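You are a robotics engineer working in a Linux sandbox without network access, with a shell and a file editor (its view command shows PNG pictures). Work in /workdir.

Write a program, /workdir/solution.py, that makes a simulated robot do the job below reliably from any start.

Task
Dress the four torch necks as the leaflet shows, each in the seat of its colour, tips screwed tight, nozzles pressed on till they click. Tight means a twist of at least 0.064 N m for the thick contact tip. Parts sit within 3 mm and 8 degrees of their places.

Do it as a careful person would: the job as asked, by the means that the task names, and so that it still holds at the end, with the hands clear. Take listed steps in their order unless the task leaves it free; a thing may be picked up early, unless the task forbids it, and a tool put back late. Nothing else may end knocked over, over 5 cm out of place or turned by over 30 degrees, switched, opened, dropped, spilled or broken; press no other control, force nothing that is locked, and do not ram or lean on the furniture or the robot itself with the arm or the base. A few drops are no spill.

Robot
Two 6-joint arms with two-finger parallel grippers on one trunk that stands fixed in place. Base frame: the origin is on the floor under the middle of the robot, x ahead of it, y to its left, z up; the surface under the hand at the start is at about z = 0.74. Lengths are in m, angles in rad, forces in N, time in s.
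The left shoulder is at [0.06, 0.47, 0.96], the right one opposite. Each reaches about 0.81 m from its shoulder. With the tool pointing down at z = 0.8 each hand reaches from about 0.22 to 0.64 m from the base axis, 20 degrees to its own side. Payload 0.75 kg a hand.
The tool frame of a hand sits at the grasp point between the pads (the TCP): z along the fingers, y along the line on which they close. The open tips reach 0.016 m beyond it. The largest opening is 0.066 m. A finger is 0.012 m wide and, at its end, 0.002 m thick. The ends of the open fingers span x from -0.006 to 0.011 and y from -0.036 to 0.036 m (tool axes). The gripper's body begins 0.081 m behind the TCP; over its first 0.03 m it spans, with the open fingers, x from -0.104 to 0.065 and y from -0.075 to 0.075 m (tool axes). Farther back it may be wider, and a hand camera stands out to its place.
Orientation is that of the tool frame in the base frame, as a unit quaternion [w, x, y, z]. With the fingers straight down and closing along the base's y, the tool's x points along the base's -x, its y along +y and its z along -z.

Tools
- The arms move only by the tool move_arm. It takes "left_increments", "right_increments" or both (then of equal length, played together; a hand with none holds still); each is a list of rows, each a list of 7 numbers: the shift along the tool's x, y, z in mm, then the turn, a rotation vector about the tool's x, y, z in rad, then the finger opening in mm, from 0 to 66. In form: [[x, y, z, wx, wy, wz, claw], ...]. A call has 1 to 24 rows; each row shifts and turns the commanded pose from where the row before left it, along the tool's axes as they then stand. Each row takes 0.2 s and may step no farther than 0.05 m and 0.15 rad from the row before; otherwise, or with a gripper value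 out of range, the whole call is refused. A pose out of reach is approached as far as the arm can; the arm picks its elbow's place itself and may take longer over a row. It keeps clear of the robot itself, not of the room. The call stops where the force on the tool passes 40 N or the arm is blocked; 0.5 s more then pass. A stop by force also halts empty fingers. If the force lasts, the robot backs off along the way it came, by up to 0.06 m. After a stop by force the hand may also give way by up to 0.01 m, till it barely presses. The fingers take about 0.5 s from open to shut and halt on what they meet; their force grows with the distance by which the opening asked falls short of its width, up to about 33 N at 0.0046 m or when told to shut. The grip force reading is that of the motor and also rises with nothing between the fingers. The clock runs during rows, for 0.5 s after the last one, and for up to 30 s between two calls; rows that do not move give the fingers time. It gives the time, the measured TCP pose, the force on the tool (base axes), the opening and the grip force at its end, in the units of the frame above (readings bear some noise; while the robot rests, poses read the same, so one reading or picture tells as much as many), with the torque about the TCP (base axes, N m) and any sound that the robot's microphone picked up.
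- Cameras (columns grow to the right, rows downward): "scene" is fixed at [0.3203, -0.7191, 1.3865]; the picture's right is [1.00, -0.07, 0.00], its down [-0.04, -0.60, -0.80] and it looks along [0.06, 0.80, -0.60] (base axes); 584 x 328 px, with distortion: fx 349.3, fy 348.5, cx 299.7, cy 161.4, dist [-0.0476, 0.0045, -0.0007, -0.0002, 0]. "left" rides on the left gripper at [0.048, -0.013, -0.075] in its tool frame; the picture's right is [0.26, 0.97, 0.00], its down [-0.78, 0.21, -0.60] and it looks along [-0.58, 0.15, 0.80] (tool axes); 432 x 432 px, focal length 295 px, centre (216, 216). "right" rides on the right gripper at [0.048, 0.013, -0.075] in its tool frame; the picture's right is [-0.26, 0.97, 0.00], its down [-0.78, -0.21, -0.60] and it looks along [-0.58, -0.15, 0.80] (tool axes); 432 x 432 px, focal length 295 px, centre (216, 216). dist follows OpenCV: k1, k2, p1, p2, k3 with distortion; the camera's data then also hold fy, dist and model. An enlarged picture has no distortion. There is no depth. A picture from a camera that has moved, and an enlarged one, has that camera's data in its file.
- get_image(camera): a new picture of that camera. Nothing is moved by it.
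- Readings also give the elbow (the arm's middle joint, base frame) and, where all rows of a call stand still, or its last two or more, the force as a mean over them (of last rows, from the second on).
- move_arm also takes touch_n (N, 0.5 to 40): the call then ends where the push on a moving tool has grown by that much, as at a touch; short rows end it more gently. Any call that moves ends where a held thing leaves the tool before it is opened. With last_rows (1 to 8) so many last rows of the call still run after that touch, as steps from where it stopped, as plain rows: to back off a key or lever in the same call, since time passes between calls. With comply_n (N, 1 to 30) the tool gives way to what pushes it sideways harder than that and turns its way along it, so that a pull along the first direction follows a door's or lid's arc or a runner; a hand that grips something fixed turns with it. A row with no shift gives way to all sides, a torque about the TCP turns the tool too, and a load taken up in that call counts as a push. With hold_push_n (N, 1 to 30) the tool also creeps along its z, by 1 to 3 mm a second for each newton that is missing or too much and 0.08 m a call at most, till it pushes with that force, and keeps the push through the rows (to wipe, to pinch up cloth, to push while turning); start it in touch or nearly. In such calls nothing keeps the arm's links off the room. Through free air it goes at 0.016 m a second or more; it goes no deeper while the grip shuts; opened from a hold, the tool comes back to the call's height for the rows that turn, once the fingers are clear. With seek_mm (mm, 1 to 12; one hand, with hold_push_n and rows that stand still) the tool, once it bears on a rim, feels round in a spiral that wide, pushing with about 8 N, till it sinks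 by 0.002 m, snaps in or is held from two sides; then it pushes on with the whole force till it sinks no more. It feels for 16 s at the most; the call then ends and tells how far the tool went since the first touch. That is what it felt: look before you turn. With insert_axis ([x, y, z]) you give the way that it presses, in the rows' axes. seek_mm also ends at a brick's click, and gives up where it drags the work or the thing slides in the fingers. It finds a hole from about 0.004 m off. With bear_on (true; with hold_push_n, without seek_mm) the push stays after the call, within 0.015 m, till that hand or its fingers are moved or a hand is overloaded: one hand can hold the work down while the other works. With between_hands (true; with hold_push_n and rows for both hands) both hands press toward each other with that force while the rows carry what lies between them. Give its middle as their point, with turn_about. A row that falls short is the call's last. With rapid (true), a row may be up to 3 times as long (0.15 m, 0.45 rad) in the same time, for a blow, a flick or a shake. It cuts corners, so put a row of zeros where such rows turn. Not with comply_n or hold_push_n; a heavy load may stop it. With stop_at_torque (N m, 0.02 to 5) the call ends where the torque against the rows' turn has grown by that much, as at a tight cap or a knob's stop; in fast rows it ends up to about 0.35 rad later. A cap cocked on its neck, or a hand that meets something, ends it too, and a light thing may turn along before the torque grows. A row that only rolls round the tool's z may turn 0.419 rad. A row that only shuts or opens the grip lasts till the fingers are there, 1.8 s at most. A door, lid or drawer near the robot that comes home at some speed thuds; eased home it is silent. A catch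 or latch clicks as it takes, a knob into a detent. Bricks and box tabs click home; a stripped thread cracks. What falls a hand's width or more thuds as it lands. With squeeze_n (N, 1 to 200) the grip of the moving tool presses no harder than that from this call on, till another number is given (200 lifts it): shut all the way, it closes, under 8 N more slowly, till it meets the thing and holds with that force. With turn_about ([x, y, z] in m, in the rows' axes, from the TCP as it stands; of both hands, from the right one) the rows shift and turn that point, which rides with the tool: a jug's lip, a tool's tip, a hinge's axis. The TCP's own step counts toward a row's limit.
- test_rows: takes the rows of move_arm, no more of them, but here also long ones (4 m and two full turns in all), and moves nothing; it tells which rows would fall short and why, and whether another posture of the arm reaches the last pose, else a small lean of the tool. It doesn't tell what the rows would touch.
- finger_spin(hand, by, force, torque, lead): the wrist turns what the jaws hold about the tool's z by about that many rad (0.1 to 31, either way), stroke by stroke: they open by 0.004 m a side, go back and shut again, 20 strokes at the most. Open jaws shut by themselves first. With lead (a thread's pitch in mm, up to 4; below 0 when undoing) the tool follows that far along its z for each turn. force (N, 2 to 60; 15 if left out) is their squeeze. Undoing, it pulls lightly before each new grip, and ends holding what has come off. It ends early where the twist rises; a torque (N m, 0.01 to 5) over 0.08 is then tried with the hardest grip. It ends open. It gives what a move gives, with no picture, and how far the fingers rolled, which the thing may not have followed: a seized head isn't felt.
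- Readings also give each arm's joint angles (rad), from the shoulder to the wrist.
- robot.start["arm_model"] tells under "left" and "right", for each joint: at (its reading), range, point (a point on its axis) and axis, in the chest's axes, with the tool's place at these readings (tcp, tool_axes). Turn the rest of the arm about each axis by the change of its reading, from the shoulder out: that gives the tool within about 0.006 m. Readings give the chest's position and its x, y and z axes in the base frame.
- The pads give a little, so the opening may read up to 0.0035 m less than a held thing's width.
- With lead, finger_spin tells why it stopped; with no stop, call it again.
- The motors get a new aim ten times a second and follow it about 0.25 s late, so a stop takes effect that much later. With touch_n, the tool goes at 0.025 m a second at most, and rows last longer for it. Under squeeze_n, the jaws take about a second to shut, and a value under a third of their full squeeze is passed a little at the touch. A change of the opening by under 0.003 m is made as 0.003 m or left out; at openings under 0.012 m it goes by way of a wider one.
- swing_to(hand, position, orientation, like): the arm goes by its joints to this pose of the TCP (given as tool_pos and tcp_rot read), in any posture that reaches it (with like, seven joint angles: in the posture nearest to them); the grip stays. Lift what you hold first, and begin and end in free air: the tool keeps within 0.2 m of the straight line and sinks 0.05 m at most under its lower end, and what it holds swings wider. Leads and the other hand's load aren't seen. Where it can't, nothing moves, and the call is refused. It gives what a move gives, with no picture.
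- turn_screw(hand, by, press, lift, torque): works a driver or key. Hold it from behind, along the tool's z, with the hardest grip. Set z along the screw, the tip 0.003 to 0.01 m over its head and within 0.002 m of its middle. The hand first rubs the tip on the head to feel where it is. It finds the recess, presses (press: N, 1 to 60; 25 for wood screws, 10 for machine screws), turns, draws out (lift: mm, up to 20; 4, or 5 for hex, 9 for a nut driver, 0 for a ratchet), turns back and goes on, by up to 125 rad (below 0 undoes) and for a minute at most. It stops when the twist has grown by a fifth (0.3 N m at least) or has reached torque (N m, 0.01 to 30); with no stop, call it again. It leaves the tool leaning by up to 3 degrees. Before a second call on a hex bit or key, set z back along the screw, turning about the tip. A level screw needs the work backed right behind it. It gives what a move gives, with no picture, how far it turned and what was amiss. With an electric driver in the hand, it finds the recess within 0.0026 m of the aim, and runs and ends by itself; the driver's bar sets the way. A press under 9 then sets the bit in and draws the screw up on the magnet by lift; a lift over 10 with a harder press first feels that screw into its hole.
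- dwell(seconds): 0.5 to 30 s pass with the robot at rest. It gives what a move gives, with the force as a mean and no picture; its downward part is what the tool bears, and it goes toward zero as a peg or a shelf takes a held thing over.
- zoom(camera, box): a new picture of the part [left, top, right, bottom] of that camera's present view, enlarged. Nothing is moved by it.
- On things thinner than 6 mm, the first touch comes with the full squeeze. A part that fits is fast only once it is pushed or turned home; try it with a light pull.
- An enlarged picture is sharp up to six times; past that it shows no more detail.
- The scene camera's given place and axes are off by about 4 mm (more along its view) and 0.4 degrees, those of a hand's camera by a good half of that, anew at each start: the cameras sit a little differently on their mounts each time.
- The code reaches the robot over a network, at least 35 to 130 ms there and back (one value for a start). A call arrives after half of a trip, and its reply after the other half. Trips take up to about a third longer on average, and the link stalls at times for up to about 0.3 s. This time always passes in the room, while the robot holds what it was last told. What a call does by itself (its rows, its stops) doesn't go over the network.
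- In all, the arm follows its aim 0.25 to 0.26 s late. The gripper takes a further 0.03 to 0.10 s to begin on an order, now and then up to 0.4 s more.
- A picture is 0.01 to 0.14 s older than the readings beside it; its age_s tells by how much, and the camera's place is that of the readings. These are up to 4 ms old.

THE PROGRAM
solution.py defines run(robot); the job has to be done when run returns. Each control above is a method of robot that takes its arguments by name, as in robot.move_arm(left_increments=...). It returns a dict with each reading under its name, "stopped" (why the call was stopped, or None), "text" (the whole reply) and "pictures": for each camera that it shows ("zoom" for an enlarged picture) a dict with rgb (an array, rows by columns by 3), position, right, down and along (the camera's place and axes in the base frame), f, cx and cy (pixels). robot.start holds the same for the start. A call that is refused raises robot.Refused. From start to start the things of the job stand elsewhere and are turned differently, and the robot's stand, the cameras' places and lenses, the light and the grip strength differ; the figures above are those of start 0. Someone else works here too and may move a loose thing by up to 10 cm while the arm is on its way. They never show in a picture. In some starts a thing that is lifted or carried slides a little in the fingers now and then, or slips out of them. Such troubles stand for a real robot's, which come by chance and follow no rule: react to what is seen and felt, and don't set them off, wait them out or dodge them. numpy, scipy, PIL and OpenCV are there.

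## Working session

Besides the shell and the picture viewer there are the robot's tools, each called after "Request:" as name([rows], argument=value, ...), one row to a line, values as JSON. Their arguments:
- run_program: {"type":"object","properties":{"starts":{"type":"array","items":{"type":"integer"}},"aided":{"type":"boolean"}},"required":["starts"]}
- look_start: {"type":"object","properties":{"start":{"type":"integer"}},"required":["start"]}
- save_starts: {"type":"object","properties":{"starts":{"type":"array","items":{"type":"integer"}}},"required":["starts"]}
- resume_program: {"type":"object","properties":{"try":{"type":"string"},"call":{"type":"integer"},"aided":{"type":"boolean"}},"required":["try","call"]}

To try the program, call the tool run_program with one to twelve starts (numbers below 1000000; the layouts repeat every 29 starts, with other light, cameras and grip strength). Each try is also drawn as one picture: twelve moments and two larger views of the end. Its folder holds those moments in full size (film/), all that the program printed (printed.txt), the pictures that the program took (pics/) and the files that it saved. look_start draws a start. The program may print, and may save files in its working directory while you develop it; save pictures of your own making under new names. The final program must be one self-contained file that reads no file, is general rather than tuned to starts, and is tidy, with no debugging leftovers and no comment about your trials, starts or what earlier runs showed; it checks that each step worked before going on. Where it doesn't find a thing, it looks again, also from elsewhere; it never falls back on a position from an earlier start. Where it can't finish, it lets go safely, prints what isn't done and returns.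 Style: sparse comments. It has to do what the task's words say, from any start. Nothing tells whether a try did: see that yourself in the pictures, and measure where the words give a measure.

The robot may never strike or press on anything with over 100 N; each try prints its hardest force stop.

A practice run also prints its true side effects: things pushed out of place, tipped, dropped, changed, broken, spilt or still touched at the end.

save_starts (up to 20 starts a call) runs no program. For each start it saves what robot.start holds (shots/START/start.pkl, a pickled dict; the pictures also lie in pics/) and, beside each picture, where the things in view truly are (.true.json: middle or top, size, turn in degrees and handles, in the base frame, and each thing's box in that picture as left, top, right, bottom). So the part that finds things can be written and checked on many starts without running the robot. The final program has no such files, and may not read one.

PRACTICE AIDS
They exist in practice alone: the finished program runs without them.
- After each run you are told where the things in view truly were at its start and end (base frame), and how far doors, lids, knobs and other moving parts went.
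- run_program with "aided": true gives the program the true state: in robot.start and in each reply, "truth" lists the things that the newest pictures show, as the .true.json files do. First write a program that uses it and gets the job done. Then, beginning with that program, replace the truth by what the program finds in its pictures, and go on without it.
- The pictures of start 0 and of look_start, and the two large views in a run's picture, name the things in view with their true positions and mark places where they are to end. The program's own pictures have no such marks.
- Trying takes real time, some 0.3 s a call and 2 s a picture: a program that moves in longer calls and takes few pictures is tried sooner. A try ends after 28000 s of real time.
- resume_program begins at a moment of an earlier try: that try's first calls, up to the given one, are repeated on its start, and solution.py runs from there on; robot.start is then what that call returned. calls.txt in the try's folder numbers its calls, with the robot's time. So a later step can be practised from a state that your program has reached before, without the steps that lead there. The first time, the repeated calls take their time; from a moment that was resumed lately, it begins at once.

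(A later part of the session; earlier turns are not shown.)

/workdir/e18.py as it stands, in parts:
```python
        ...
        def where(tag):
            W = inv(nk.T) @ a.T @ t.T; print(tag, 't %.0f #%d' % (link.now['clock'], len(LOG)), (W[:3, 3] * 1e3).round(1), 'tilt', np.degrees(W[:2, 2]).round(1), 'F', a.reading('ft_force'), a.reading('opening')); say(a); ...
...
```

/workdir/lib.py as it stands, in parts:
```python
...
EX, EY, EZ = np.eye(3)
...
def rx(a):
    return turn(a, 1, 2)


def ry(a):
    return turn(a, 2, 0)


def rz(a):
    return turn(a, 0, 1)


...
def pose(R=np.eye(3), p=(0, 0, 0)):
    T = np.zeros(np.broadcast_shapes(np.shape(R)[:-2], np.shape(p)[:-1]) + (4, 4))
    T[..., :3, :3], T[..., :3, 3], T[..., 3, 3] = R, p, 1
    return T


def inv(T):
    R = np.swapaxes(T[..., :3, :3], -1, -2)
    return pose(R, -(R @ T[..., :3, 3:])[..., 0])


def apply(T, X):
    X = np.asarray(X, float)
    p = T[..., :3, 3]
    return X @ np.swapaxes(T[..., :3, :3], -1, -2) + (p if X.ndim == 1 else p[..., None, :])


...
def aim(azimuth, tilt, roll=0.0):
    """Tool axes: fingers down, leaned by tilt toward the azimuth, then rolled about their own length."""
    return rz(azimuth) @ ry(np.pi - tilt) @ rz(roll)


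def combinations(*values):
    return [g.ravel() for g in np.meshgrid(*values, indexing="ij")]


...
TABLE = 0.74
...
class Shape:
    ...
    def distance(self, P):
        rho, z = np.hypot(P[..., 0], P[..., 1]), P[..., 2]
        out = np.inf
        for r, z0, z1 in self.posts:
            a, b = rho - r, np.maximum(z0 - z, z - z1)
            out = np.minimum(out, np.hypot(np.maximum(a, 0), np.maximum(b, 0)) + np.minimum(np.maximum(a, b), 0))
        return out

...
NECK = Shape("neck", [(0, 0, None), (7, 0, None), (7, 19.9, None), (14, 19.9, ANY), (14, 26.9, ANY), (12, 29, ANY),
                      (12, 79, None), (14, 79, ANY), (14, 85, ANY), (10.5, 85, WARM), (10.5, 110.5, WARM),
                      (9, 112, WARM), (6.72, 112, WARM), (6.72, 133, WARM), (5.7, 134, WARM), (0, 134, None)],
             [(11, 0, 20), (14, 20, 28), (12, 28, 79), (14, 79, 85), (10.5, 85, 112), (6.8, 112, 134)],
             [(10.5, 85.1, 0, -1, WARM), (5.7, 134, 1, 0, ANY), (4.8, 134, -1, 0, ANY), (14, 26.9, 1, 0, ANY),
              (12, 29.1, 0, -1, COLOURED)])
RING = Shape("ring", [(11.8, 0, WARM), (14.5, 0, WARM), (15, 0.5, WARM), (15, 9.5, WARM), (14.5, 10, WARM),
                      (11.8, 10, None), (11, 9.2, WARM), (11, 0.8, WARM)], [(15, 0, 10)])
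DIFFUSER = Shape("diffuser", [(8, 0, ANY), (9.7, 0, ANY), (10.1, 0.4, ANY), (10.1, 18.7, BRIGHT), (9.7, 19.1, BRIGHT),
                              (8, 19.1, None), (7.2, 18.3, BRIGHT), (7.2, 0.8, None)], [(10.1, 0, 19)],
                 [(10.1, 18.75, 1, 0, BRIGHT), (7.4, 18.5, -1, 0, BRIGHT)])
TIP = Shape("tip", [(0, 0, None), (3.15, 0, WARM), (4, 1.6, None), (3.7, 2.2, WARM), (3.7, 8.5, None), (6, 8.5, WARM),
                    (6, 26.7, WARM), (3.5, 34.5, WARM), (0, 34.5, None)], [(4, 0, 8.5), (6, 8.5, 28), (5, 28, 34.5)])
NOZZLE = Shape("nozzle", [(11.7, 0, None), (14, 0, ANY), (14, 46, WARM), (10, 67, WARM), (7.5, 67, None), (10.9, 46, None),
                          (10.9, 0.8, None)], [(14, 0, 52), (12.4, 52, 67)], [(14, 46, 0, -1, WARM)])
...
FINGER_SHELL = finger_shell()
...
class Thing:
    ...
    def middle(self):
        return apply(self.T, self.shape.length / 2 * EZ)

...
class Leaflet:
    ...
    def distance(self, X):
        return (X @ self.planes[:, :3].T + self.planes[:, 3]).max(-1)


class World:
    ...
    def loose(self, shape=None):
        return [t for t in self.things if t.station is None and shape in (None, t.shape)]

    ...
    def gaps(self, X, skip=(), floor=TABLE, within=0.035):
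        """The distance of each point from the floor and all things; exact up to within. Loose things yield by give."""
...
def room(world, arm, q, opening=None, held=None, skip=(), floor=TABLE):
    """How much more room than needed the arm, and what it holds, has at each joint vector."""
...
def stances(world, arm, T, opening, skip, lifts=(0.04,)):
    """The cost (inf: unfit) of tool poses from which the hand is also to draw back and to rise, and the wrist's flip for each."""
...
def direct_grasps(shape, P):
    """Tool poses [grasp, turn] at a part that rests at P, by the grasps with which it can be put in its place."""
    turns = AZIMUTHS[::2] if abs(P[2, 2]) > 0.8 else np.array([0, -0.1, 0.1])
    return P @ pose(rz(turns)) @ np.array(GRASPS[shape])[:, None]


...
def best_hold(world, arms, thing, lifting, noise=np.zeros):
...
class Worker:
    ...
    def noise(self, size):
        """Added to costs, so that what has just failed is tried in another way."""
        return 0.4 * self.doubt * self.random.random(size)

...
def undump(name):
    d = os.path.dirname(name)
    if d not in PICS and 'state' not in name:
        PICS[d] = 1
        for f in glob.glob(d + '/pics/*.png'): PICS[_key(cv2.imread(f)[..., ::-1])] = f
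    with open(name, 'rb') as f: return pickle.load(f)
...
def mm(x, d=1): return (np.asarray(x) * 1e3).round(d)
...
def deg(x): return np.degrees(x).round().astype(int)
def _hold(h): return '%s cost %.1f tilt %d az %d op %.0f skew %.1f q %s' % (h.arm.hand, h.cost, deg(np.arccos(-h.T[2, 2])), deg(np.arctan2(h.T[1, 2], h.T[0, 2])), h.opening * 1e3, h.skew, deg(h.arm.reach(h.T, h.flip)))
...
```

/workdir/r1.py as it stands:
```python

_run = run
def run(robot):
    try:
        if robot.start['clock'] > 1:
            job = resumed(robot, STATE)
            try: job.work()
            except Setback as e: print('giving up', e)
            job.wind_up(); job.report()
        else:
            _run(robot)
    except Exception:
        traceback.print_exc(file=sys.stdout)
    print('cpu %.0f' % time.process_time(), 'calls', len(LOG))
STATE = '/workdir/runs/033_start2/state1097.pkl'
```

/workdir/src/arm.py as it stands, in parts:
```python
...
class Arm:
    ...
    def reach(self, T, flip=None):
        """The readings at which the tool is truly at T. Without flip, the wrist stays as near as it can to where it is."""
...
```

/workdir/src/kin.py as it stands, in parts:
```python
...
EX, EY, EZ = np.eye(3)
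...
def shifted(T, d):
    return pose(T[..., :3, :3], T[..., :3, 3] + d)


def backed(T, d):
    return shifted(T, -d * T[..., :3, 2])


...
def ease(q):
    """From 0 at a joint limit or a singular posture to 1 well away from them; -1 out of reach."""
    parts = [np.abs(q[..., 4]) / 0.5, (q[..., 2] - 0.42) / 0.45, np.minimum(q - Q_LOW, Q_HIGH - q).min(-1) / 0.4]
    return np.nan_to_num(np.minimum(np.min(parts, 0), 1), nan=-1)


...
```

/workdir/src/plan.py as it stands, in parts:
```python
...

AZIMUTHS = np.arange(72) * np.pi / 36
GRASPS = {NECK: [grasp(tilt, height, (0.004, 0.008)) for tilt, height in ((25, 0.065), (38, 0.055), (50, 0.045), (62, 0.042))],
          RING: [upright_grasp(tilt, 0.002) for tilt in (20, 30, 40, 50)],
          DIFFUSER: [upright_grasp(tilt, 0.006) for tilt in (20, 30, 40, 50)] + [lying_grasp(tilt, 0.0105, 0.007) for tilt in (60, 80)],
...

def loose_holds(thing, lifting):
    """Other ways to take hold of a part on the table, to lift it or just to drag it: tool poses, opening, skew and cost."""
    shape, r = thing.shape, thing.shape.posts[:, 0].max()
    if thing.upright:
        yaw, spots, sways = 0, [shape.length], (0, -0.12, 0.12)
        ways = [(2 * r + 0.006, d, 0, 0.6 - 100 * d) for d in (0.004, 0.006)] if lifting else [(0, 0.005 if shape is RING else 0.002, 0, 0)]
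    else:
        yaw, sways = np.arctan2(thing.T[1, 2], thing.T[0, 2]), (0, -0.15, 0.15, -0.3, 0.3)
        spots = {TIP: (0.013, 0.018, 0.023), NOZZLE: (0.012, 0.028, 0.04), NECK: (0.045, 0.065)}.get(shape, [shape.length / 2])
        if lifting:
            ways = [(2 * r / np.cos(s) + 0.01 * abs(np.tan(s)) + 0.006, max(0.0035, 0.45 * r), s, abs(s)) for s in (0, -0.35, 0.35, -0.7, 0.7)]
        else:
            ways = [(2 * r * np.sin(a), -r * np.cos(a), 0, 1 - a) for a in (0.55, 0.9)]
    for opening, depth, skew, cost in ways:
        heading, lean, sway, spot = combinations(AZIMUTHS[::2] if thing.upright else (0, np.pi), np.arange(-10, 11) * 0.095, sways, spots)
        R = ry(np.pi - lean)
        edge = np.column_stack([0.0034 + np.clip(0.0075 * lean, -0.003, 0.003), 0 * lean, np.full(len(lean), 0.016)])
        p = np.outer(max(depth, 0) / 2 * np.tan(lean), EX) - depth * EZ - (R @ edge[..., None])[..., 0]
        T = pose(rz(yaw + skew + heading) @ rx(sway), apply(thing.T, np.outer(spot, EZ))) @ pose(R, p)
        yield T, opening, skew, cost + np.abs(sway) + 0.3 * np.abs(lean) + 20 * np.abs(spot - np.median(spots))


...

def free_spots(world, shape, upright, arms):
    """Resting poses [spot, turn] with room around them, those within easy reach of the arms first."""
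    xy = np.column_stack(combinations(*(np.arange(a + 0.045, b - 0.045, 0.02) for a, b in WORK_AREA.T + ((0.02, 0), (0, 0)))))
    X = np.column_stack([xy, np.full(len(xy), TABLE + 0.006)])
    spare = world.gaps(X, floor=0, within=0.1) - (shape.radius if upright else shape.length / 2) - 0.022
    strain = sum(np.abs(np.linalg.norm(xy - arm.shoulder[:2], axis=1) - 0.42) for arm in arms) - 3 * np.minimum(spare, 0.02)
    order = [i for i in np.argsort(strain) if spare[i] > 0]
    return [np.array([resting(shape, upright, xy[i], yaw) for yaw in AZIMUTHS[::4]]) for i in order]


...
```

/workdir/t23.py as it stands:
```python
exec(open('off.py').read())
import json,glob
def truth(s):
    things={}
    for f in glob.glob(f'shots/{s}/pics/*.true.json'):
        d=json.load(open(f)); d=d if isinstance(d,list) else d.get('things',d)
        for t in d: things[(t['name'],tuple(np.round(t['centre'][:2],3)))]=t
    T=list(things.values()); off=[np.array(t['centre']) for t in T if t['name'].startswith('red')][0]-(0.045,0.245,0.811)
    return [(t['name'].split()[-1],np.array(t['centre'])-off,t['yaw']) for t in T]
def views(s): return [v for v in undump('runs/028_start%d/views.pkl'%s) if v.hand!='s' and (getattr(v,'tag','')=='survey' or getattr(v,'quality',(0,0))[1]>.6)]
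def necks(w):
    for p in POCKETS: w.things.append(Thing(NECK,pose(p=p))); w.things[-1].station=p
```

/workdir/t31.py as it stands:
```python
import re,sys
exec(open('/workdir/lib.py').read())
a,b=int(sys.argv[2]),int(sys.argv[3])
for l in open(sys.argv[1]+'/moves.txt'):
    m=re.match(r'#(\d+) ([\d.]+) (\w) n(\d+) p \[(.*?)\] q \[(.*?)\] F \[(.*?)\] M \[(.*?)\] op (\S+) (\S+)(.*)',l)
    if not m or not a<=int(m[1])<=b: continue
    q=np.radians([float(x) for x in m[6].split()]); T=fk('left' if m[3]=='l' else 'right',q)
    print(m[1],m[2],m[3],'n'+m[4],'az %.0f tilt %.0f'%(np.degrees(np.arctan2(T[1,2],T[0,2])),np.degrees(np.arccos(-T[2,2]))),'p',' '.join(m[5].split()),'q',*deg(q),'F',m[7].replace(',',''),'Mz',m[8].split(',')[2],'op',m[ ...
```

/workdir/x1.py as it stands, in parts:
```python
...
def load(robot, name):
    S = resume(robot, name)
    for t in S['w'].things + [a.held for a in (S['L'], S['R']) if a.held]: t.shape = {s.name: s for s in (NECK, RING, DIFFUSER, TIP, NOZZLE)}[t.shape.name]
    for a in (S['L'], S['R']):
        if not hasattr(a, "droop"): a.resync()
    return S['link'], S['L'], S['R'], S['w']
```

```bash
cd /workdir && grep -E "TAKE|PUT|SETBACK|confirm|UNSEEN|SURVEY|DRAG|SETDOWN|PRESS|now|sink" runs/036_start4/notes.txt | awk -F'[# ]' '$2>=1000' | cut -c1-135 | sed 's/cost.*//; s/az .*//' | head -64; ls runs/036_start4 | grep -v "^f[0-9]\|^state" ; ls runs/036_start4/film
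```

```text
#1000 1661   confirm tip 0.89/152 proud 0.62 home False
#1026 1726   confirm tip 0.89/148 proud 0.39 home False
#1027 1727 TAKE tip [-175.  -52.  746.] right 
#1038 1742 PUT tip the red seat right 
#1051 1757   sink [ 0.7  0.3 -1.2] F [-1.8, -1.0, 5.7] op 0.0107
#1059 1764   sink [ 1.1  0.9 -0.7] F [-3.9, -2.5, 5.3] op 0.0107
#1069 1772   sink [1.3 1.7 1.5] F [-2.5, -3.3, 6.2] op 0.0109
#1079 1780   sink [1.6 1.  2.9] F [-1.3, -3.8, 7.5] op 0.0109
#1091 1791   sink [ 0.9 -1.2  1.2] F [9.1, 2.6, -6.2] op 0.0109
#1103 1801   sink [-0.1  1.1 -1.1] F [-3.3, -3.3, 5.6] op 0.0109
#1104 1802 !! SETBACK the tip does not go onto the red seat < put next_part persist work run
#1105 1802 PUT tip the red seat right 
#1114 1810   sink [0.9 1.5 0.1] F [-2.8, -2.8, 5.6] op 0.0109
#1126 1820   sink [0.7 0.3 0.2] F [-2.8, -4.1, 5.7] op 0.0109
#1134 1826   sink [-0.3  0.5  0.2] F [-2.4, -2.8, 5.8] op 0.0109
#1146 1836   sink [0.6 0.4 0.1] F [-0.5, -4.2, 4.9] op 0.0109
#1158 1847   sink [ 0.3 -0.2 -0.4] F [-0.4, -3.4, 6.8] op 0.0109
#1164 1851   sink [ 0.1 -0.1 -1. ] F [-0.1, -4.8, 3.4] op 0.0112
#1165 1852 !! SETBACK the tip does not go onto the red seat < put next_part persist work run
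#1166 1852 PUT tip the red seat right 
#1178 1863   sink [ 0.4  0.2 -0.5] F [-4.0, -2.6, 8.3] op 0.0107
#1190 1873   sink [ 0.6 -0.7 -0.9] F [-1.3, -1.6, 7.7] op 0.0109
#1202 1883   sink [ 0.3 -1.2 -0.7] F [-2.9, -1.2, 7.2] op 0.0109
#1212 1891   sink [ 1.3 -0.4 -0.8] F [-1.5, -1.8, 7.2] op 0.0109
#1220 1898   sink [-0.1 -0.3 -1. ] F [-2.6, -1.4, 7.9] op 0.0109
#1229 1905   sink [ 0.1 -0.5  2.3] F [-1.4, -0.4, 9.9] op 0.0109
#1230 1906 !! SETBACK the tip does not go onto the red seat < put next_part persist work run
#1231 1906 SETDOWN tip
#1236 1915   sink [ 0.4 -1.1 -1.2] F [-0.9, -2.5, 3.5] op 0.0109
#1240 1920 TAKE tip [-213.   26.  746.] right 
#1249 1930 PUT tip the red seat right 
#1256 1940   sink [-0.6  0.6 -0.5] F [-1.0, -1.0, 6.2] op 0.0109
#1264 1946   sink [-0.9  0.4 -0.6] F [-2.4, -2.4, 7.4] op 0.0109
#1275 1955   sink [-0.1  0.1 -0.6] F [-1.4, -1.2, 6.4] op 0.0109
#1287 1966   sink [-0.3  0.5 -0.3] F [-1.7, -0.6, 7.2] op 0.0109
#1297 1974   sink [-0.1 -0.5 -0.7] F [-0.8, -2.1, 7.8] op 0.0109
#1304 1979   sink [-0.7  0.5 -0.3] F [-2.4, -1.1, 7.9] op 0.0107
#1305 1980 !! SETBACK the tip does not go onto the red seat < put next_part persist work run
#1306 1980 SETDOWN tip
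#1316 1994   sink [-0.2  1.  -1.2] F [-0.5, 0.0, 2.1] op 0.0107
#1320 1999 TAKE tip [-213.   28.  746.] right 
#1331 2011 PUT tip the red seat right 
#1342 2025   sink [-0.1  0.4 -0.4] F [-2.5, -2.6, 6.3] op 0.0109
#1350 2032   sink [-0.3  1.4 -0.6] F [-2.0, -3.9, 6.9] op 0.0109
#1360 2040   sink [-0.7  1.6 -0.6] F [-1.6, -2.9, 7.3] op 0.0109
#1369 2047   sink [ 0.1  1.9 -0.4] F [-1.3, -2.8, 6.8] op 0.0109
#1375 2051 !! SETBACK stopped in row 3 (right hand): the force on the tool passed its limit at 40 N (the readings are from after the st
#1375 2051   sink [ 0.1 -1.3 -1.5] F [0.7, 1.1, 1.1] op 0.0109
#1377 2053 SETDOWN tip
#1389 2068   sink [ 1.2  2.5 -2.1] F [-0.3, -0.2, 4.6] op 0.0109
#1393 2073 TAKE tip [-210.   24.  746.] right 
#1403 2083 PUT tip the red seat right 
#1415 2097   sink [-1.6  1.5 -5. ] F [-1.7, -0.4, 1.6] op 0.0078
#1419 2099   UNSEEN tip 0.37/164 proud 0.0 home False
#1422 2102   UNSEEN tip 0.18/176 proud 0.0 home False
#1425 2107   UNSEEN tip 0.25/157 proud 0.0 home False
#1425 2107 !! SETBACK the tip is not where it was seen < lose confirm push_home put next_part
#1438 2130 SURVEY [('t', 85, -35), ('n', 90, -182), ('n', -158, -193), ('n', 145, -249), ('n', -97, -157)] leaflet [162.  52.]
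#1441 2138 TAKE tip [ 85. -35. 746.] right 
#1452 2152 SETDOWN tip
#1458 2161   sink [-0.7 -1.  -0.2] F [-1.3, -4.4, 2.9] op 0.0109
#1462 2166 TAKE tip [-216.   27.  746.] right 
#1474 2182 PUT tip the red seat right 
#1482 2192   sink [-0.1 -0.5 -4.2] F [-1.5, -2.4, 2.2] op 0.0107
calls.txt
film
film.png
moves.txt
notes.txt
pics
printed.txt
solution.py
views.pkl
00_0s.png
01_49s.png
02_145s.png
03_231s.png
04_361s.png
05_549s.png
06_834s.png
07_1028s.png
08_1268s.png
09_1560s.png
10_2135s.png
11_2377s.png
```

```bash
cd /workdir && awk -F'[# ]' '$2>=71 && $2<=135' runs/036_start4/notes.txt | cut -c1-140 | head -30; python t31.py runs/036_start4 76 90 | cut -c1-130;  python t31.py runs/036_start4 116 121 | cut -c1-130; ls runs/036_start4/f00[789]*.jpg runs/036_start4/f01[012]*.jpg | head -20
```

```text
#71 120 SURVEY [('r', -89, -277), ('r', 63, 179), ('r', -201, -2), ('r', -175, 138), ('d', -43, -202), ('d', 180, -177), ('d', -213, -247), 
#71 120 INSPECT tip [ 50.  25. 746.]
#75 139   table tip 0.58/105 [ -0.5   1.  -35.3]
#75 139   table tip 0.95/105 [  0.6   0.7 -34.2]
#75 139 DRAG tip [ 50.  26. 746.] right cost 1.7 tilt 27 az 105 op 6 skew 0.0 q [ 28  60  52  33  64 -45]
#77 145   table tip 0.75/95 [ 0.2 -0.3  8.5]
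#89 160 INSPECT tip [ 76.  10. 746.]
#91 164   table tip 0.00/105 [0. 0. 0.]
#91 164 !! SETBACK the tip is not where it was seen < lose refit inspect drag relocate
#91 164   now [ 76.  10. 746.]
#91 164 RECOVER
#104 184 SURVEY [('r', -89, -277), ('r', 63, 179), ('r', -201, -2), ('r', -175, 138), ('d', 180, -177), ('d', -43, -202), ('d', -213, -247),
#104 184 INSPECT tip [ 50.  20. 746.]
#107 196   table tip 0.59/105 [ -0.6   0.6 -94.3]
#107 196   table tip 0.95/105 [  2.5  -0.4 -95.1]
#107 196 DRAG tip [ 51.  20. 746.] right cost 1.7 tilt 27 az 105 op 9 skew 0.0 q [ 27  60  53  33  64 -46]
#109 203   table tip 0.68/95 [-0.5 -0.2  5.1]
#120 218 !! SETBACK stopped in row 4 (right hand): the held thing left the tool; the commanded pose is now the measured one < send follow gl
#120 218   now [ 76.   5. 746.]
#120 218 RECOVER
#121 219 TAKE tip [ 76.   5. 746.] right cost 0.6 tilt 22 az 69 op 18 skew 0.0 q [ 29  54  65  22  46 -46]
#123 221   table tip 0.62/98 [-10.3   5.8  -5.6]
#123 221 !! SETBACK the tip has moved < reach_for take relocate clear_corners persist
#123 221   width 0.0
#123 221 RECOVER
#123 221 TAKE tip [ 66.  11. 746.] right cost 1.1 tilt 5 az 68 op 18 skew 0.0 q [ 34  63  44   7  69 149]
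#126 228   table tip 0.83/99 [0.1 0.7 6.7]
#135 238   width 10.9
#135 238 SETDOWN tip
76 145.2 r n16 az 104 tilt 30 p 64. 6.7 801.8 q 26 56 54 32 67 -44 F 1.3 1.1 1.7 Mz  0.03 op 0.026 0.1   
78 146.6 r n2 az 104 tilt 30 p 62.8 6.6 800.6 q 26 56 54 32 67 -45 F -4.1 -1.2 0.5 Mz  -0.01 op 0.006 0.0  : 200 
79 147.8 r n3 az 105 tilt 30 p 58.6 22.8 780.2 q 27 59 52 33 66 -45 F -9.4 -5.4 2.6 Mz  -0.06 op 0.006 0.0   
80 148.7 r n2 az 105 tilt 30 p 59. 19.2 778.2 q 27 59 52 33 66 -45 F 6.0 3.0 -1.0 Mz  0.03 op 0.006 0.1   
81 149.7 r n2 az 105 tilt 30 p 61.1 19.7 781. q 27 59 52 32 66 -45 F -4.5 -2.6 -0.8 Mz  -0.04 op 0.006 0.0   
82 150.6 r n2 az 105 tilt 30 p 59. 19.9 778.9 q 27 59 52 33 66 -45 F 6.6 3.4 -1.3 Mz  -0.02 op 0.006 0.1   
83 151.6 r n2 az 105 tilt 31 p 58.5 27.9 769.3 q 28 60 51 33 65 -45 F -9.6 -5.3 2.8 Mz  0.07 op 0.006 0.0   
84 152.5 r n2 az 104 tilt 30 p 58.9 28.2 768.9 q 28 60 51 33 65 -45 F 4.7 2.4 2.6 Mz  0.06 op 0.006 0.5   
85 153.5 r n2 az 104 tilt 31 p 57.9 28.4 768.5 q 28 60 51 33 64 -45 F 5.8 3.7 2.4 Mz  -0.06 op 0.0062 0.5   
86 154.4 r n2 az 104 tilt 31 p 57.8 28.3 768.6 q 28 60 52 34 64 -45 F 8.0 4.7 3.3 Mz  -0.01 op 0.0062 1.0   
87 155.4 r n2 az 105 tilt 30 p 57.3 27.4 768.4 q 28 60 51 33 65 -45 F -5.2 -2.4 6.8 Mz  -0.02 op 0.0065 1.6   
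88 158.4 r n12 az 108 tilt 30 p 75.2 13.6 759.7 q 26 66 41 32 71 -45 F -13.0 -4.7 2.6 Mz  0.05 op 0.0055 0.0   
89 159.7 r n4 az 106 tilt 30 p 83.2 8.2 801.3 q 25 62 41 31 74 -43 F 1.5 0.3 -3.0 Mz  0.03 op 0.006 0.1   
90 163.7 r n17 az -37 tilt 25 p 55. 24. 862.2 q 45 55 44 -25 79 -95 F -2.1 -2.9 0.6 Mz  -0.02 op 0.0658 0.1   
116 210.9 r n2 az 105 tilt 30 p 58. 22.6 767.4 q 27 60 52 33 65 -46 F -2.0 -0.9 4.3 Mz  0.06 op 0.0094 1.1   
117 211.9 r n2 az 105 tilt 30 p 58. 22. 767. q 27 60 52 33 65 -45 F 6.3 3.8 2.0 Mz  0.05 op 0.0096 1.4   
118 212.9 r n2 az 104 tilt 30 p 57.8 22. 767.1 q 27 60 53 33 64 -46 F 6.9 3.6 3.7 Mz  -0.01 op 0.0096 2.8   
119 216.0 r n13 az 107 tilt 31 p 73.5 18.4 766.4 q 26 65 43 33 70 -45 F -12.0 -2.5 9.9 Mz  -0.13 op 0.0101 3.4   
120 217.8 r n5 az 106 tilt 31 p 81.7 4.8 795.1 q 25 62 43 32 73 -44 F 6.5 3.7 -0.4 Mz  -0.04 op 0.0091 0.0   stopped in row 4 (rig
121 219.0 r n2 az 106 tilt 31 p 81.4 4.4 794.7 q 25 62 43 32 73 -44 F 0.7 -0.2 -0.8 Mz  0.01 op 0.0211 0.0  : 200 
runs/036_start4/f0075_table58.jpg
runs/036_start4/f0075_table95.jpg
runs/036_start4/f0077_table74.jpg
runs/036_start4/f0091_table0.jpg
runs/036_start4/f0107_table59.jpg
runs/036_start4/f0107_table95.jpg
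runs/036_start4/f0109_table68.jpg
runs/036_start4/f0123_table62.jpg
runs/036_start4/f0126_table82.jpg
```

```bash
cd /workdir && grep -E "TAKE|SETBACK|UNSEEN|SURVEY|DRAG|SETDOWN|PRESS|now|INSPECT" runs/036_start1/notes.txt | awk -F'[# ]' '$2<=290' | cut -c1-150 | head -40; grep SURVEY runs/036_start1/notes.txt | head -1; tail -12 runs/036_start1/notes.txt | cut -c1-150
```

```text
#78 133 SURVEY [('r', -173, -242), ('r', -71, 108), ('r', 94, -50), ('r', 73, 53), ('d', -85, -251), ('d', -139, -136), ('d', -248, -321), ('t', -179,
#78 133 TAKE ring [ 94. -50. 745.] right cost 1.1 tilt 33 az 41 op 36 skew 0.0 q [33 65 45  7 39 -1]
#88 159 SETDOWN ring
#96 169 TAKE ring [ 73.  53. 745.] left cost 3.2 tilt 33 az -41 op 36 skew 0.0 q [-41  68  40   3  38 -12]
#108 187 SETDOWN ring
#121 203 INSPECT tip [ 82. 186. 746.]
#124 210 TAKE tip [ 82. 187. 746.] left cost 2.3 tilt 33 az 24 op 18 skew 0.0 q [-41  63  51  39  56 -81]
#135 228 SETDOWN tip
#143 240 INSPECT tip [-214.  -32.  746.]
#146 248 DRAG nozzle [  65. -113.  754.] right cost 1.0 tilt 23 az 85 op 22 skew 0.0 q [ 25  63  42  23  67 -91]
#159 267 !! SETBACK stopped in row 7 (right hand): the held thing left the tool; the commanded pose is now the measured one < send follow glide drag r
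#159 267   now [  64. -113.  754.]
#161 269 DRAG nozzle [  64. -113.  754.] right cost 1.2 tilt 27 az 71 op 15 skew 0.0 q [25 56 58 26 52 79]
#170 291 INSPECT nozzle [  60. -176.  754.]
#172 292 !! SETBACK the nozzle is not where it was seen < lose refit inspect drag relocate
#172 292   now [  60. -176.  754.]
#189 316 SURVEY [('r', -71, 108), ('r', -215, 68), ('r', -216, -93), ('r', -173, -242), ('d', -85, -251), ('d', -248, -321), ('d', -139, -136), ('t', 
#189 316 DRAG nozzle [  63. -116.  754.] right cost 1.1 tilt 23 az 85 op 22 skew 0.0 q [ 24  62  45  23  67 -93]
#203 346 INSPECT nozzle [  62. -176.  754.]
#205 349 !! SETBACK the nozzle is not where it was seen < lose refit inspect drag relocate
#205 349   now [  62. -176.  754.]
#222 374 SURVEY [('r', -71, 108), ('r', -173, -242), ('r', -215, 68), ('r', -216, -93), ('d', -85, -251), ('d', -139, -136), ('d', -248, -321), ('t', 
#222 374 DRAG nozzle [  64. -116.  754.] right cost 1.2 tilt 24 az 62 op 15 skew 0.0 q [27 55 59 18 51 86]
#234 402 INSPECT nozzle [  90. -170.  754.]
#236 403 !! SETBACK the nozzle is not where it was seen < lose refit inspect drag relocate
#236 403   now [  90. -170.  754.]
#253 425 SURVEY [('r', -215, 68), ('r', -71, 108), ('r', -216, -93), ('r', -173, -242), ('d', -85, -251), ('d', -248, -321), ('d', -139, -136), ('t', 
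#253 425 TAKE nozzle [  62. -122.  754.] right cost 2.1 tilt 10 az 33 op 51 skew 0.7 q [  30   64   41    1   68 -127]
#265 450 SETDOWN nozzle
#278 467 INSPECT nozzle [ -14. -292.  754.]
#280 468 TAKE green neck [-95. 245. 811.] left cost 0.0 tilt 25 az -80 op 33 skew 0.0 q [-28  25 110 -32  34  81]
#78 133 SURVEY [('r', -173, -242), ('r', -71, 108), ('r', 94, -50), ('r', 73, 53), ('d', -85, -251), ('d', -139, -136), ('d', -248, -321), ('t', -179, 27), ('t', 82, 186), ('t', -181, 311), ('t', -113, 315), ('n', -182, 124), ('n', -26, -183), ('n', -79, -5), ('n', 65, -113), ('d', 176, -244)] leaflet [164.  46.]
#761 1059 RECOVER
#761 1059 !! SETBACK no diffuser can be got at < fetch next_part persist work run
#761 1059 RECOVER
#761 1059 !! SETBACK no arm can get at it < cheapest fetch next_part persist work
#761 1059 RECOVER
#761 1059 !! SETBACK no arm can get at it < cheapest fetch next_part persist work
#761 1059 RECOVER
#761 1059 !! SETBACK no arm can get at it < cheapest fetch next_part persist work
#761 1059 RECOVER
#761 1059 !! SETBACK no arm can get at it < cheapest fetch next_part persist work
#761 1059 !! SETBACK no arm can get at it < persist work run run <module>
#761 1059 RECOVER
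```

```bash
cd /workdir && ./mk r1.py && cat > t45.py <<'E'
exec(open('off.py').read())
j=undump('runs/036_start1/state0761.pkl'); w=j.world
print('leaflet',mm(w.leaflet.corners,0).tolist())
t=w.loose(DIFFUSER)[0]; print(mm(t.middle), [mm(a.shoulder,0) for a in j.arms], np.linalg.norm(t.middle-j.arms[1].shoulder))
a=j.arms[1]
T=direct_grasps(DIFFUSER,t.T)
for g in range(len(T)):
    e=np.max([np.nan_to_num(ease(a.reach(T[g],f)),nan=-1) for f in (1,-1)],0); print(g,'ease',e.max().round(2),(e>0.08).sum(), stances(w,a,T[g],0.027,[t])[0].min())
    k=e.argmax(); q=a.reach(T[g][k],1); print('   ',deg(q),room(w,a,q,0.027,None,[t],TABLE-0.008), ease(a.reach(shifted(T[g][k],0.04*EZ),1)),ease(a.reach(backed(T[g][k],0.04),1)))
print(best_hold(w,j.arms,t,True)[0],best_hold(w,j.arms,t,False)[0])
E
python t45.py; sed -n 1,152p src/kin.py | grep -n -A22 "^def ease"; grep -n "LIMIT\|RANGE" src/kin.py
```

```text
leaflet [[117.0, -223.0, 740.0], [271.0, -250.0, 1010.0], [424.0, -276.0, 740.0], [204.0, 273.0, 740.0], [357.0, 246.0, 1010.0], [511.0, 220.0, 740.0]]
[ 177.  -239.6  750.1] [array([-459.,  504.,  959.]), array([-477., -440.,  960.])] 0.7150057141426677
0 ease -1.0 0 inf
    [                  24 -9223372036854775808 -9223372036854775808 -9223372036854775808 -9223372036854775808 -9223372036854775808] nan -1.0 -1.0
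1 ease -1.0 0 inf
    [                  24 -9223372036854775808 -9223372036854775808 -9223372036854775808 -9223372036854775808 -9223372036854775808] nan -1.0 -1.0
2 ease -1.0 0 inf
    [                  23 -9223372036854775808 -9223372036854775808 -9223372036854775808 -9223372036854775808 -9223372036854775808] nan -1.0 -1.0
3 ease -1.0 0 inf
    [                  22 -9223372036854775808 -9223372036854775808 -9223372036854775808 -9223372036854775808 -9223372036854775808] nan -1.0 -1.0
4 ease -1.0 0 inf
    [                  21 -9223372036854775808 -9223372036854775808 -9223372036854775808 -9223372036854775808 -9223372036854775808] nan -1.0 -1.0
5 ease -1.0 0 inf
    [                  19 -9223372036854775808 -9223372036854775808 -9223372036854775808 -9223372036854775808 -9223372036854775808] nan -1.0 -1.0
inf inf
140:def ease(q):
141-    """From 0 at a joint limit or a singular posture to 1 well away from them; -1 out of reach."""
142-    parts = [np.abs(q[..., 4]) / 0.5, (q[..., 2] - 0.42) / 0.45, np.minimum(q - Q_LOW, Q_HIGH - q).min(-1) / 0.4]
143-    return np.nan_to_num(np.minimum(np.min(parts, 0), 1), nan=-1)
144-
145-
146-def aim(azimuth, tilt, roll=0.0):
147-    """Tool axes: fingers down, leaned by tilt toward the azimuth, then rolled about their own length."""
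148-    return rz(azimuth) @ ry(np.pi - tilt) @ rz(roll)
149-
150-
151-def combinations(*values):
152-    return [g.ravel() for g in np.meshgrid(*values, indexing="ij")]<string>:2320: RuntimeWarning: invalid value encountered in cast
```

View /workdir/runs/036_start1/film/00_0s.png

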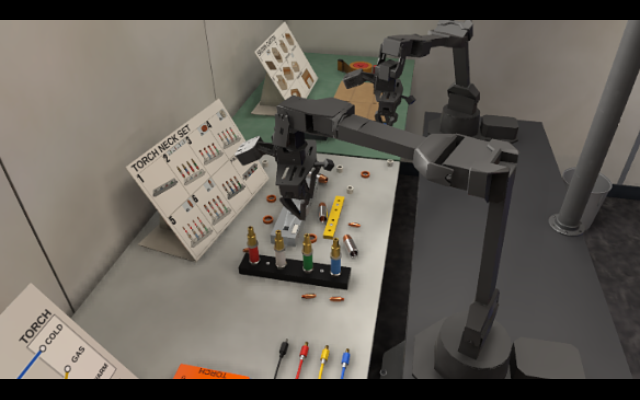

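```bash
cd /workdir && sed -n 62,140p src/kin.py; ls shots | head -40 | tr '\n' ' '
```

```text
def inv(T):
    R = np.swapaxes(T[..., :3, :3], -1, -2)
    return pose(R, -(R @ T[..., :3, 3:])[..., 0])


def apply(T, X):
    X = np.asarray(X, float)
    p = T[..., :3, 3]
    return X @ np.swapaxes(T[..., :3, :3], -1, -2) + (p if X.ndim == 1 else p[..., None, :])


def shifted(T, d):
    return pose(T[..., :3, :3], T[..., :3, 3] + d)


def backed(T, d):
    return shifted(T, -d * T[..., :3, 2])


def nudged(T, x):
    """T turned about its own origin by x[3:] and shifted by x[:3], in the outer axes."""
    return pose(rot(x[3:6]) @ T[:3, :3], T[:3, 3] + x[:3])


def offset(A, B):
    """The nudge that takes pose A to pose B."""
    R = B[..., :3, :3] @ np.swapaxes(A[..., :3, :3], -1, -2)
    return np.concatenate([B[..., :3, 3] - A[..., :3, 3], rotvec(R)], -1)


def chain(hand, q):
    """Elbow, wrist, the axes of the six joints and the tool's pose."""
    q = np.moveaxis(np.asarray(q, float), -1, 0)
    base = rz(q[0])
    elbow = SHOULDER[hand] + base @ ry(q[1]) @ (ELBOW_X, 0, UPPER)
    fore = base @ ry(q[1] + q[2])
    wrist = elbow + fore[..., 2] * FORE
    rolled = fore @ rz(q[3])
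    R = rolled @ ry(q[4]) @ rz(q[5])
    axes = base[..., 2], base[..., 1], base[..., 1], fore[..., 2], rolled[..., 1], R[..., 2]
    return elbow, wrist, axes, pose(R, wrist + R[..., 2] * HAND)


def fk(hand, q):
    return chain(hand, q)[3]


def jacobian(hand, q, point=(0, 0, 0)):
    """How a point of the tool moves with each joint."""
    elbow, wrist, axes, T = chain(hand, q)
    return np.cross(axes, apply(T, point) - np.array([SHOULDER[hand]] * 2 + [elbow] + [wrist] * 3)).T


def gravity_torques(hand, q):
    elbow, wrist, axes, T = chain(hand, q)
    upper, fore, tool = elbow - SHOULDER[hand], wrist - elbow, T[..., :3, :3] @ (-0.008, 0, 0.09)
    moments = {4: 0.75 * tool, 2: 0.75 * tool + 1.175 * fore, 1: 0.75 * tool + 1.175 * fore + 2.03 * upper}
    out = np.zeros(np.shape(q))
    for j, m in moments.items():
        out[..., j] = 9.81 * (m[..., 0] * axes[j][..., 1] - m[..., 1] * axes[j][..., 0])
    return out


def ik(hand, T, flip):
    """Joints for a tool pose, with the wrist bent one way (flip = 1) or the other (-1); NaN beyond the arm's length."""
    w = T[..., :3, 3] - T[..., :3, 2] * HAND - SHOULDER[hand]
    a, lean = np.hypot(ELBOW_X, UPPER), np.arctan2(ELBOW_X, UPPER)
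    c = ((w ** 2).sum(-1) - a * a - FORE ** 2) / (2 * a * FORE)
    bend = np.arccos(np.where(np.abs(c) < 1, c, np.nan))
    q0, q2 = np.arctan2(w[..., 1], w[..., 0]), bend + lean
    q1 = np.arctan2(np.hypot(w[..., 0], w[..., 1]), w[..., 2]) - np.arctan2(FORE * np.sin(bend), a + FORE * np.cos(bend)) - lean
    W = ry(-q1 - q2) @ rz(-q0) @ T[..., :3, :3]
    return np.stack([q0, q1, q2, np.arctan2(flip * W[..., 1, 2], flip * W[..., 0, 2]), flip * np.arccos(np.clip(W[..., 2, 2], -1, 1)),
                     np.arctan2(flip * W[..., 2, 1], -flip * W[..., 2, 0])], -1)


def ease(q):
0 1 10 11 12 13 14 15 16 17 18 19 2 3 4 5 6 7 8 9 
```

```bash
cd /workdir && sed -n 1,30p src/kin.py; python - <<'E'
import json,glob
f=glob.glob('/workdir/shots/1/pics/*scene*.true.json')[0]
d=json.load(open(f)); d=d if isinstance(d,list) else d.get('things',d)
for t in d: print(str(t)[:130])
E
```

```text
import collections
import copy
import functools
import itertools

import numpy as np
import cv2
from scipy.optimize import linear_sum_assignment
from scipy.spatial import ConvexHull
from scipy.spatial.transform import Rotation

HANDS = ("left", "right")
SIGN = {"left": np.array([-1, 1, 1, -1, 1, -1.0]), "right": np.ones(6)}
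SHOULDER = {"left": np.array([0.06, 0.47, 0.96]), "right": np.array([0.06, -0.47, 0.96])}
Q_LOW = np.array([-3.05, -1.81, 0.04, -3.05, -1.83, -3.05])
Q_HIGH = np.array([3.05, 1.22, 3.10, 3.05, 2.19, 3.05])
ELBOW_X, UPPER, FORE, HAND = 0.0595, 0.3, 0.3, 0.1998
EX, EY, EZ = np.eye(3)


def unit(v):
    return np.asarray(v, float) / np.linalg.norm(v, axis=-1, keepdims=True)


def rot(v):
    return cv2.Rodrigues(np.asarray(v, float))[0]


def turn(a, i, j):
    R = np.zeros(np.shape(a) + (3, 3))
{'name': 'white torch neck', 'centre': [0.5, 0.215, 0.811], 'size': [0.028, 0.028, 0.134], 'yaw': -70.0, 'tilt': 0, 'foot_top_z': 
{'name': 'insulator ring', 'centre': [0.597, 0.022, 0.745], 'size': [0.03, 0.03, 0.01], 'yaw': -170.0, 'tilt': 0, 'foot_top_z': [0
{'name': 'gas diffuser', 'centre': [0.44, -0.28, 0.749], 'size': [0.02, 0.02, 0.019], 'yaw': -56.0, 'tilt': 0, 'foot_top_z': [0.74
{'name': 'blue torch neck', 'centre': [0.36, 0.215, 0.811], 'size': [0.028, 0.028, 0.134], 'yaw': -125.0, 'tilt': 0, 'foot_top_z':
{'name': 'insulator ring', 'centre': [0.618, -0.08, 0.745], 'size': [0.03, 0.03, 0.01], 'yaw': 0.0, 'tilt': 0, 'foot_top_z': [0.74
{'name': 'gas diffuser', 'centre': [0.697, -0.266, 0.749], 'size': [0.02, 0.02, 0.019], 'yaw': 134.0, 'tilt': 0, 'foot_top_z': [0.
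{'name': 'red torch neck', 'centre': [0.57, 0.215, 0.811], 'size': [0.028, 0.028, 0.134], 'yaw': -30.0, 'tilt': 0, 'foot_top_z': [
{'name': 'insulator ring', 'centre': [0.454, 0.078, 0.745], 'size': [0.03, 0.03, 0.01], 'yaw': 2.0, 'tilt': 0, 'foot_top_z': [0.74
{'name': 'gas diffuser', 'centre': [0.386, -0.167, 0.749], 'size': [0.02, 0.02, 0.019], 'yaw': -89.0, 'tilt': 0, 'foot_top_z': [0.
{'name': 'green torch neck', 'centre': [0.43, 0.215, 0.811], 'size': [0.028, 0.028, 0.134], 'yaw': -90.0, 'tilt': 0, 'foot_top_z':
{'name': 'insulator ring', 'centre': [0.352, -0.271, 0.745], 'size': [0.03, 0.03, 0.01], 'yaw': 18.0, 'tilt': 0, 'foot_top_z': [0.
{'name': 'gas diffuser', 'centre': [0.277, -0.351, 0.749], 'size': [0.02, 0.02, 0.019], 'yaw': 30.0, 'tilt': 0, 'foot_top_z': [0.7
{'name': 'thick contact tip', 'centre': [0.344, 0.281, 0.746], 'size': [0.012, 0.012, 0.034], 'yaw': 11.0, 'tilt': 90, 'foot_top_z
{'name': 'wide gas nozzle', 'centre': [0.587, -0.143, 0.754], 'size': [0.028, 0.028, 0.067], 'yaw': 109.0, 'tilt': 90, 'foot_top_z
{'name': 'wide gas nozzle', 'centre': [0.343, 0.094, 0.754], 'size': [0.028, 0.028, 0.067], 'yaw': 117.0, 'tilt': 90, 'foot_top_z'
{'name': 'thick contact tip', 'centre': [0.412, 0.285, 0.746], 'size': [0.012, 0.012, 0.034], 'yaw': -163.0, 'tilt': 90, 'foot_top
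```

```bash
cd /workdir && nproc; grep -l "true.json\|def layout" *.py | head; ls *.py | tr '\n' ' '
```

```text
2
t23.py
t25.py
ba.py ba2.py cal.py cal2.py e1.py e10.py e11.py e12.py e13.py e14.py e15.py e16.py e17.py e18.py e19.py e2.py e20.py e21.py e3.py e4.py e5.py e6.py e7.py e8.py e9.py fing.py lg.py lib.py m.py mm.py mont.py off.py plot.py r1.py r2.py rect.py solution.py t1.py t10.py t11.py t12.py t13.py t14.py t15.py t2.py t20.py t21.py t22.py t23.py t24.py t25.py t26.py t27.py t28.py t29.py t3.py t30.py t31.py t32.py t33.py t34.py t35.py t36.py t37.py t38.py t4.py t40.py t41.py t42.py t43.py t44.py t45.py t5.py t6.py t7.py t8.py t9.py x1.py x2.py x3.py 
```

```bash
cd /workdir && cat t25.py | head -50; mkdir -p old && mv e[0-9]*.py x?.py ba*.py cal*.py old/ 2>/dev/null; python - <<'E'
import json,glob
for f in glob.glob('/workdir/shots/1/pics/*.true.json'):
    d=json.load(open(f)); d=d if isinstance(d,list) else d.get('things',d)
    print(f,len(d),sorted({t['name'] for t in d}))
E
```

```text
exec(open('/workdir/t23.py').read())
def offs(s):
    things={}
    for f in glob.glob(f'shots/{s}/pics/*.true.json'):
        d=json.load(open(f)); d=d if isinstance(d,list) else d.get('things',d)
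        for t in d: things[t['name']]=t
    return np.array([t for n,t in things.items() if n.startswith('red')][0]['centre'])-(0.045,0.245,0.811)
def fake(s):
    class Rb: start=pickle.load(open(f'shots/{s}/start.pkl','rb'))
    link=Link(Rb); arms=[Arm(link,h) for h in HANDS]
    for a in arms: a.origin=pose(p=-offs(s))
    w=World(); w.leaflet=Leaflet(pose(p=(0.13,0,TABLE)),-0.1,0.1)
    for n,c,yaw in truth(s):
        sh={'ring':RING,'diffuser':DIFFUSER,'tip':TIP,'nozzle':NOZZLE}.get(n)
        if sh: w.things.append(Thing(sh,resting(sh,sh in (RING,DIFFUSER),c[:2],np.radians(yaw))))
    return w,arms
if __name__=='__main__':
  AZ=np.arange(72)*np.pi/36
  NG=np.array([grasp(t,h,(0.004,0.008)) for t,h in ((25,0.065),(38,0.055),(50,0.045),(62,0.042))])
  seen=set()
  for s in range(20):
    o=tuple(offs(s).round(3))
    if o in seen: continue
    seen.add(o); w,arms=fake(s); st=w.pockets+w.seats; t=time.time()
    print(s,o[:2])
    for occ in (0,1):
      w.things=w.loose()+[Thing(NECK,x.T,x) for x in st]*occ
      for a in arms:
        print('  ',occ,a.hand[0],*[ '%-12s'%','.join(map(str,np.isfinite(stances(w,a,x.T@pose(rz(AZ))@NG[:,None],0.036,w.stack(x),(0.03,),0.04)[0]).sum(1))) for x in st])
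    print('%.1f'%(time.time()-t))
/workdir/shots/1/pics/000_scene.true.json 16 ['blue torch neck', 'gas diffuser', 'green torch neck', 'insulator ring', 'red torch neck', 'thick contact tip', 'white torch neck', 'wide gas nozzle']
/workdir/shots/1/pics/000_right.true.json 16 ['blue torch neck', 'gas diffuser', 'green torch neck', 'insulator ring', 'red torch neck', 'thick contact tip', 'white torch neck', 'wide gas nozzle']
/workdir/shots/1/pics/000_left.true.json 16 ['blue torch neck', 'gas diffuser', 'green torch neck', 'insulator ring', 'red torch neck', 'thick contact tip', 'white torch neck', 'wide gas nozzle']
```

```bash
cd /workdir && python - <<'E'
s=open('src/plan.py').read()
a=s.index('def loose_holds'); b=s.index('def free_spots')
s=s[:a]+'''def loose_holds(thing):
    """Other ways to grip a part on the table: tool poses, opening, skew and cost."""
    shape, r = thing.shape, thing.shape.posts[:, 0].max()
    if thing.upright:
        yaw, spots, sways = 0, [shape.length], (0, -0.12, 0.12)
        ways = [(2 * r + 0.006, d, 0, 0.6 - 100 * d) for d in (0.004, 0.006)]
    else:
        yaw, sways = np.arctan2(thing.T[1, 2], thing.T[0, 2]), (0, -0.15, 0.15, -0.3, 0.3)
        spots = {TIP: (0.013, 0.018, 0.023), NOZZLE: (0.012, 0.028, 0.04), NECK: (0.045, 0.065)}.get(shape, [shape.length / 2])
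        ways = [(2 * r / np.cos(s) + 0.01 * abs(np.tan(s)) + 0.006, max(0.0035, 0.45 * r), s, abs(s)) for s in (0, -0.35, 0.35, -0.7, 0.7)]
    for opening, depth, skew, cost in ways:
        heading, lean, sway, spot = combinations(AZIMUTHS[::2] if thing.upright else (0, np.pi), np.arange(-10, 11) * 0.095, sways, spots)
        R = ry(np.pi - lean)
        edge = np.column_stack([0.0034 + np.clip(0.0075 * lean, -0.003, 0.003), 0 * lean, np.full(len(lean), 0.016)])
        p = np.outer(depth / 2 * np.tan(lean), EX) - depth * EZ - (R @ edge[..., None])[..., 0]
        T = pose(rz(yaw + skew + heading) @ rx(sway), apply(thing.T, np.outer(spot, EZ))) @ pose(R, p)
        yield T, opening, skew, cost + np.abs(sway) + 0.3 * np.abs(lean) + 20 * np.abs(spot - np.median(spots))


Hold = collections.namedtuple("Hold", "cost arm T flip opening skew")


def best_hold(world, arms, thing, noise=np.zeros):
    holds = []
    for T, opening, skew, extra in loose_holds(thing):
        for arm in arms:
            cost, flip = stances(world, arm, T, opening, [thing])
            k = (cost + extra + noise(len(T))).argmin()
            holds.append(Hold(cost[k] + extra[k], arm, T[k], flip[k], opening, skew))
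    return min(holds, key=lambda h: h.cost + noise(1)[0])


def push_starts(thing, way, height):
    """Poses with the shut fingertips just behind a part, or within a ring, and how far each is from touching it."""
    side, tilt, roll = combinations(AZIMUTHS[::4], (0.1, 0.25, 0.4, 0.55, 0.7, 0.9, 1.1), AZIMUTHS[::6])
    R, fingers = aim(side, tilt, roll), np.vstack([FINGER_SHELL, FINGER_SHELL * (1, -1, 1)])
    T = pose(R, thing.middle - R @ FINGERTIP)
    T[:, 2, 3] += TABLE + height - apply(T, fingers)[..., 2].min(-1)
    if thing.shape is RING:
        return T[tilt < 0.8], 0.004 + 0.004 * tilt[tilt < 0.8]
    near, far = np.zeros(len(T)), np.full(len(T), thing.shape.length / 2 + 0.03)
    for _ in range(6):
        back = (near + far) / 2
        clear = thing.shape.distance(apply(inv(thing.T) @ shifted(T, -np.outer(back, way)), fingers)).min(-1) > 0.002
        near, far = np.where(clear, near, back), np.where(clear, back, far)
    edge = thing.shape.length / 2 if abs(way @ thing.T[:3, 2]) > 0.5 else thing.shape.radius
    return shifted(T, -np.outer(far, way)), np.maximum(far - edge, 0.002)


def best_push(world, arms, thing, noise=np.zeros):
    """The hold from which, and the pose to which, to push a part that cannot be gripped; None if there is no way."""
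    start, shell, options = thing.T, apply(thing.T, thing.shape.shell), []
    space, r = min(world.gaps(shell, [thing], 0).min() - 0.001, 0.002), thing.shape.radius
    yaws = AZIMUTHS[::6] if thing.upright else np.arctan2(start[1, 2], start[0, 2]) + AZIMUTHS[::18]
    for way in rz(yaws)[..., 0]:
        steps = [d * way for d in (0.012, 0.025, 0.04, 0.06)]
        steps = list(itertools.takewhile(lambda d: world.gaps(shell + d, [thing], 0).min() > space, steps))
        rolls = not thing.upright and abs(way @ start[:3, 2]) < 0.5
        for height, arm in itertools.product((0.003, r, 1.5 * r) if rolls else (0.003,), arms) if steps else ():
            T, play = push_starts(thing, way, height)
            cost, flip = stances(world, arm, T, 0, [thing])
            cost += 100 * play + 0.7 * height / r
            for k in np.argsort(cost + noise(len(T)))[:40:4]:
                ends = shifted(T[k], np.array(steps) + 0.003 * way + (0.003 - height) * EZ)
                free = np.cumprod(stances(world, arm, ends, 0, [thing])[0] < np.inf) * (cost[k] < np.inf)
                options += [(Hold(cost[k], arm, T[k], flip[k], 0, 0), end, tuple(d)) for end, d, ok in zip(ends, steps, free) if ok]

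    @functools.cache
    def later(d):
        thing.T = shifted(start, np.array(d))
        return min(best_hold(world, arms, thing).cost, 9) + 10 * np.linalg.norm(d) + noise(1)[0]
    best = min(options, key=lambda o: o[0].cost + later(o[2]), default=None)
    thing.T = start
    return best


'''+s[b:]
s=s.replace("AZIMUTHS = np.arange(72) * np.pi / 36\n","AZIMUTHS = np.arange(72) * np.pi / 36\nFINGERTIP = np.array((0.0034, 0, 0.016))\n")
open('src/plan.py','w').write(s)
E
./mk r1.py; cat > t46.py <<'E'
exec(open('off.py').read())
def show(j,t):
    w=j.world; t0=time.time(); h=best_hold(w,j.arms,t); t1=time.time()
    print(t,mm(t.middle,0),'yaw',deg(np.arctan2(t.T[1,2],t.T[0,2])),'hold',_hold(h) if h.cost<99 else None,'%.1fs'%(t1-t0))
    b=best_push(w,j.arms,t); 
    if b:
        k=t.T; t.T=shifted(k,np.array(b[2])); l=best_hold(w,j.arms,t).cost; t.T=k
        print('   push',_hold(b[0]),'tip',mm(apply(b[0].T,FINGERTIP),0),'d',mm(b[2],0),'later %.1f'%l,'%.1fs'%(time.time()-t1))
    else: print('   no push')
if __name__=='__main__':
  for f,xy in (('036_start0/state0121',(119,-23)),('036_start0/state0124',(119,-23)),('036_start4/state0071',(50,25)),('036_start1/state0146',(65,-113)),('036_start1/state0096',(73,53)),('036_start0/state1227',(-45,21))):
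    j=undump('runs/%s.pkl'%f); t=min(j.world.loose(),key=lambda t:np.linalg.norm(t.middle[:2]*1e3-xy)); print(f); show(j,t)
E
python t46.py 2>&1 | cut -c1-200
```

```text
036_start0/state0121
nozzle [119. -23. 754.] yaw -44 hold None 0.0s
   no push
036_start0/state0124
nozzle [124. -29. 754.] yaw -42 hold None 0.0s
   no push
036_start4/state0071
tip [ 50.  25. 746.] yaw 70 hold None 0.1s
   no push
036_start1/state0146
nozzle [  65. -113.  754.] yaw -75 hold None 0.1s
   push right cost 1.7 tilt 40 az 80 op 0 skew 0.0 q [ 20  55  66  49  51 -61] tip [  51. -117.  766.] d [24.  7.  0.] later 1.2 3.3s
036_start1/state0096
ring [ 73.  53. 745.] yaw 0 hold left cost 3.2 tilt 33 az -41 op 36 skew 0.0 q [-41  68  40   3  38 -12] 0.1s
   push left cost 1.9 tilt 40 az -60 op 0 skew 0.0 q [-36  65  49 -26  31  15] tip [ 73.  53. 748.] d [13. 22.  0.] later 1.4 1.6s
036_start0/state1227
tip [-45.  21. 746.] yaw 78 hold None 0.2s
   push left cost 2.1 tilt 40 az 0 op 0 skew 0.0 q [-55  51  79  58  40 -12] tip [-39.  48. 744.] d [-12. -59.   0.] later 1.3 4.5s
```

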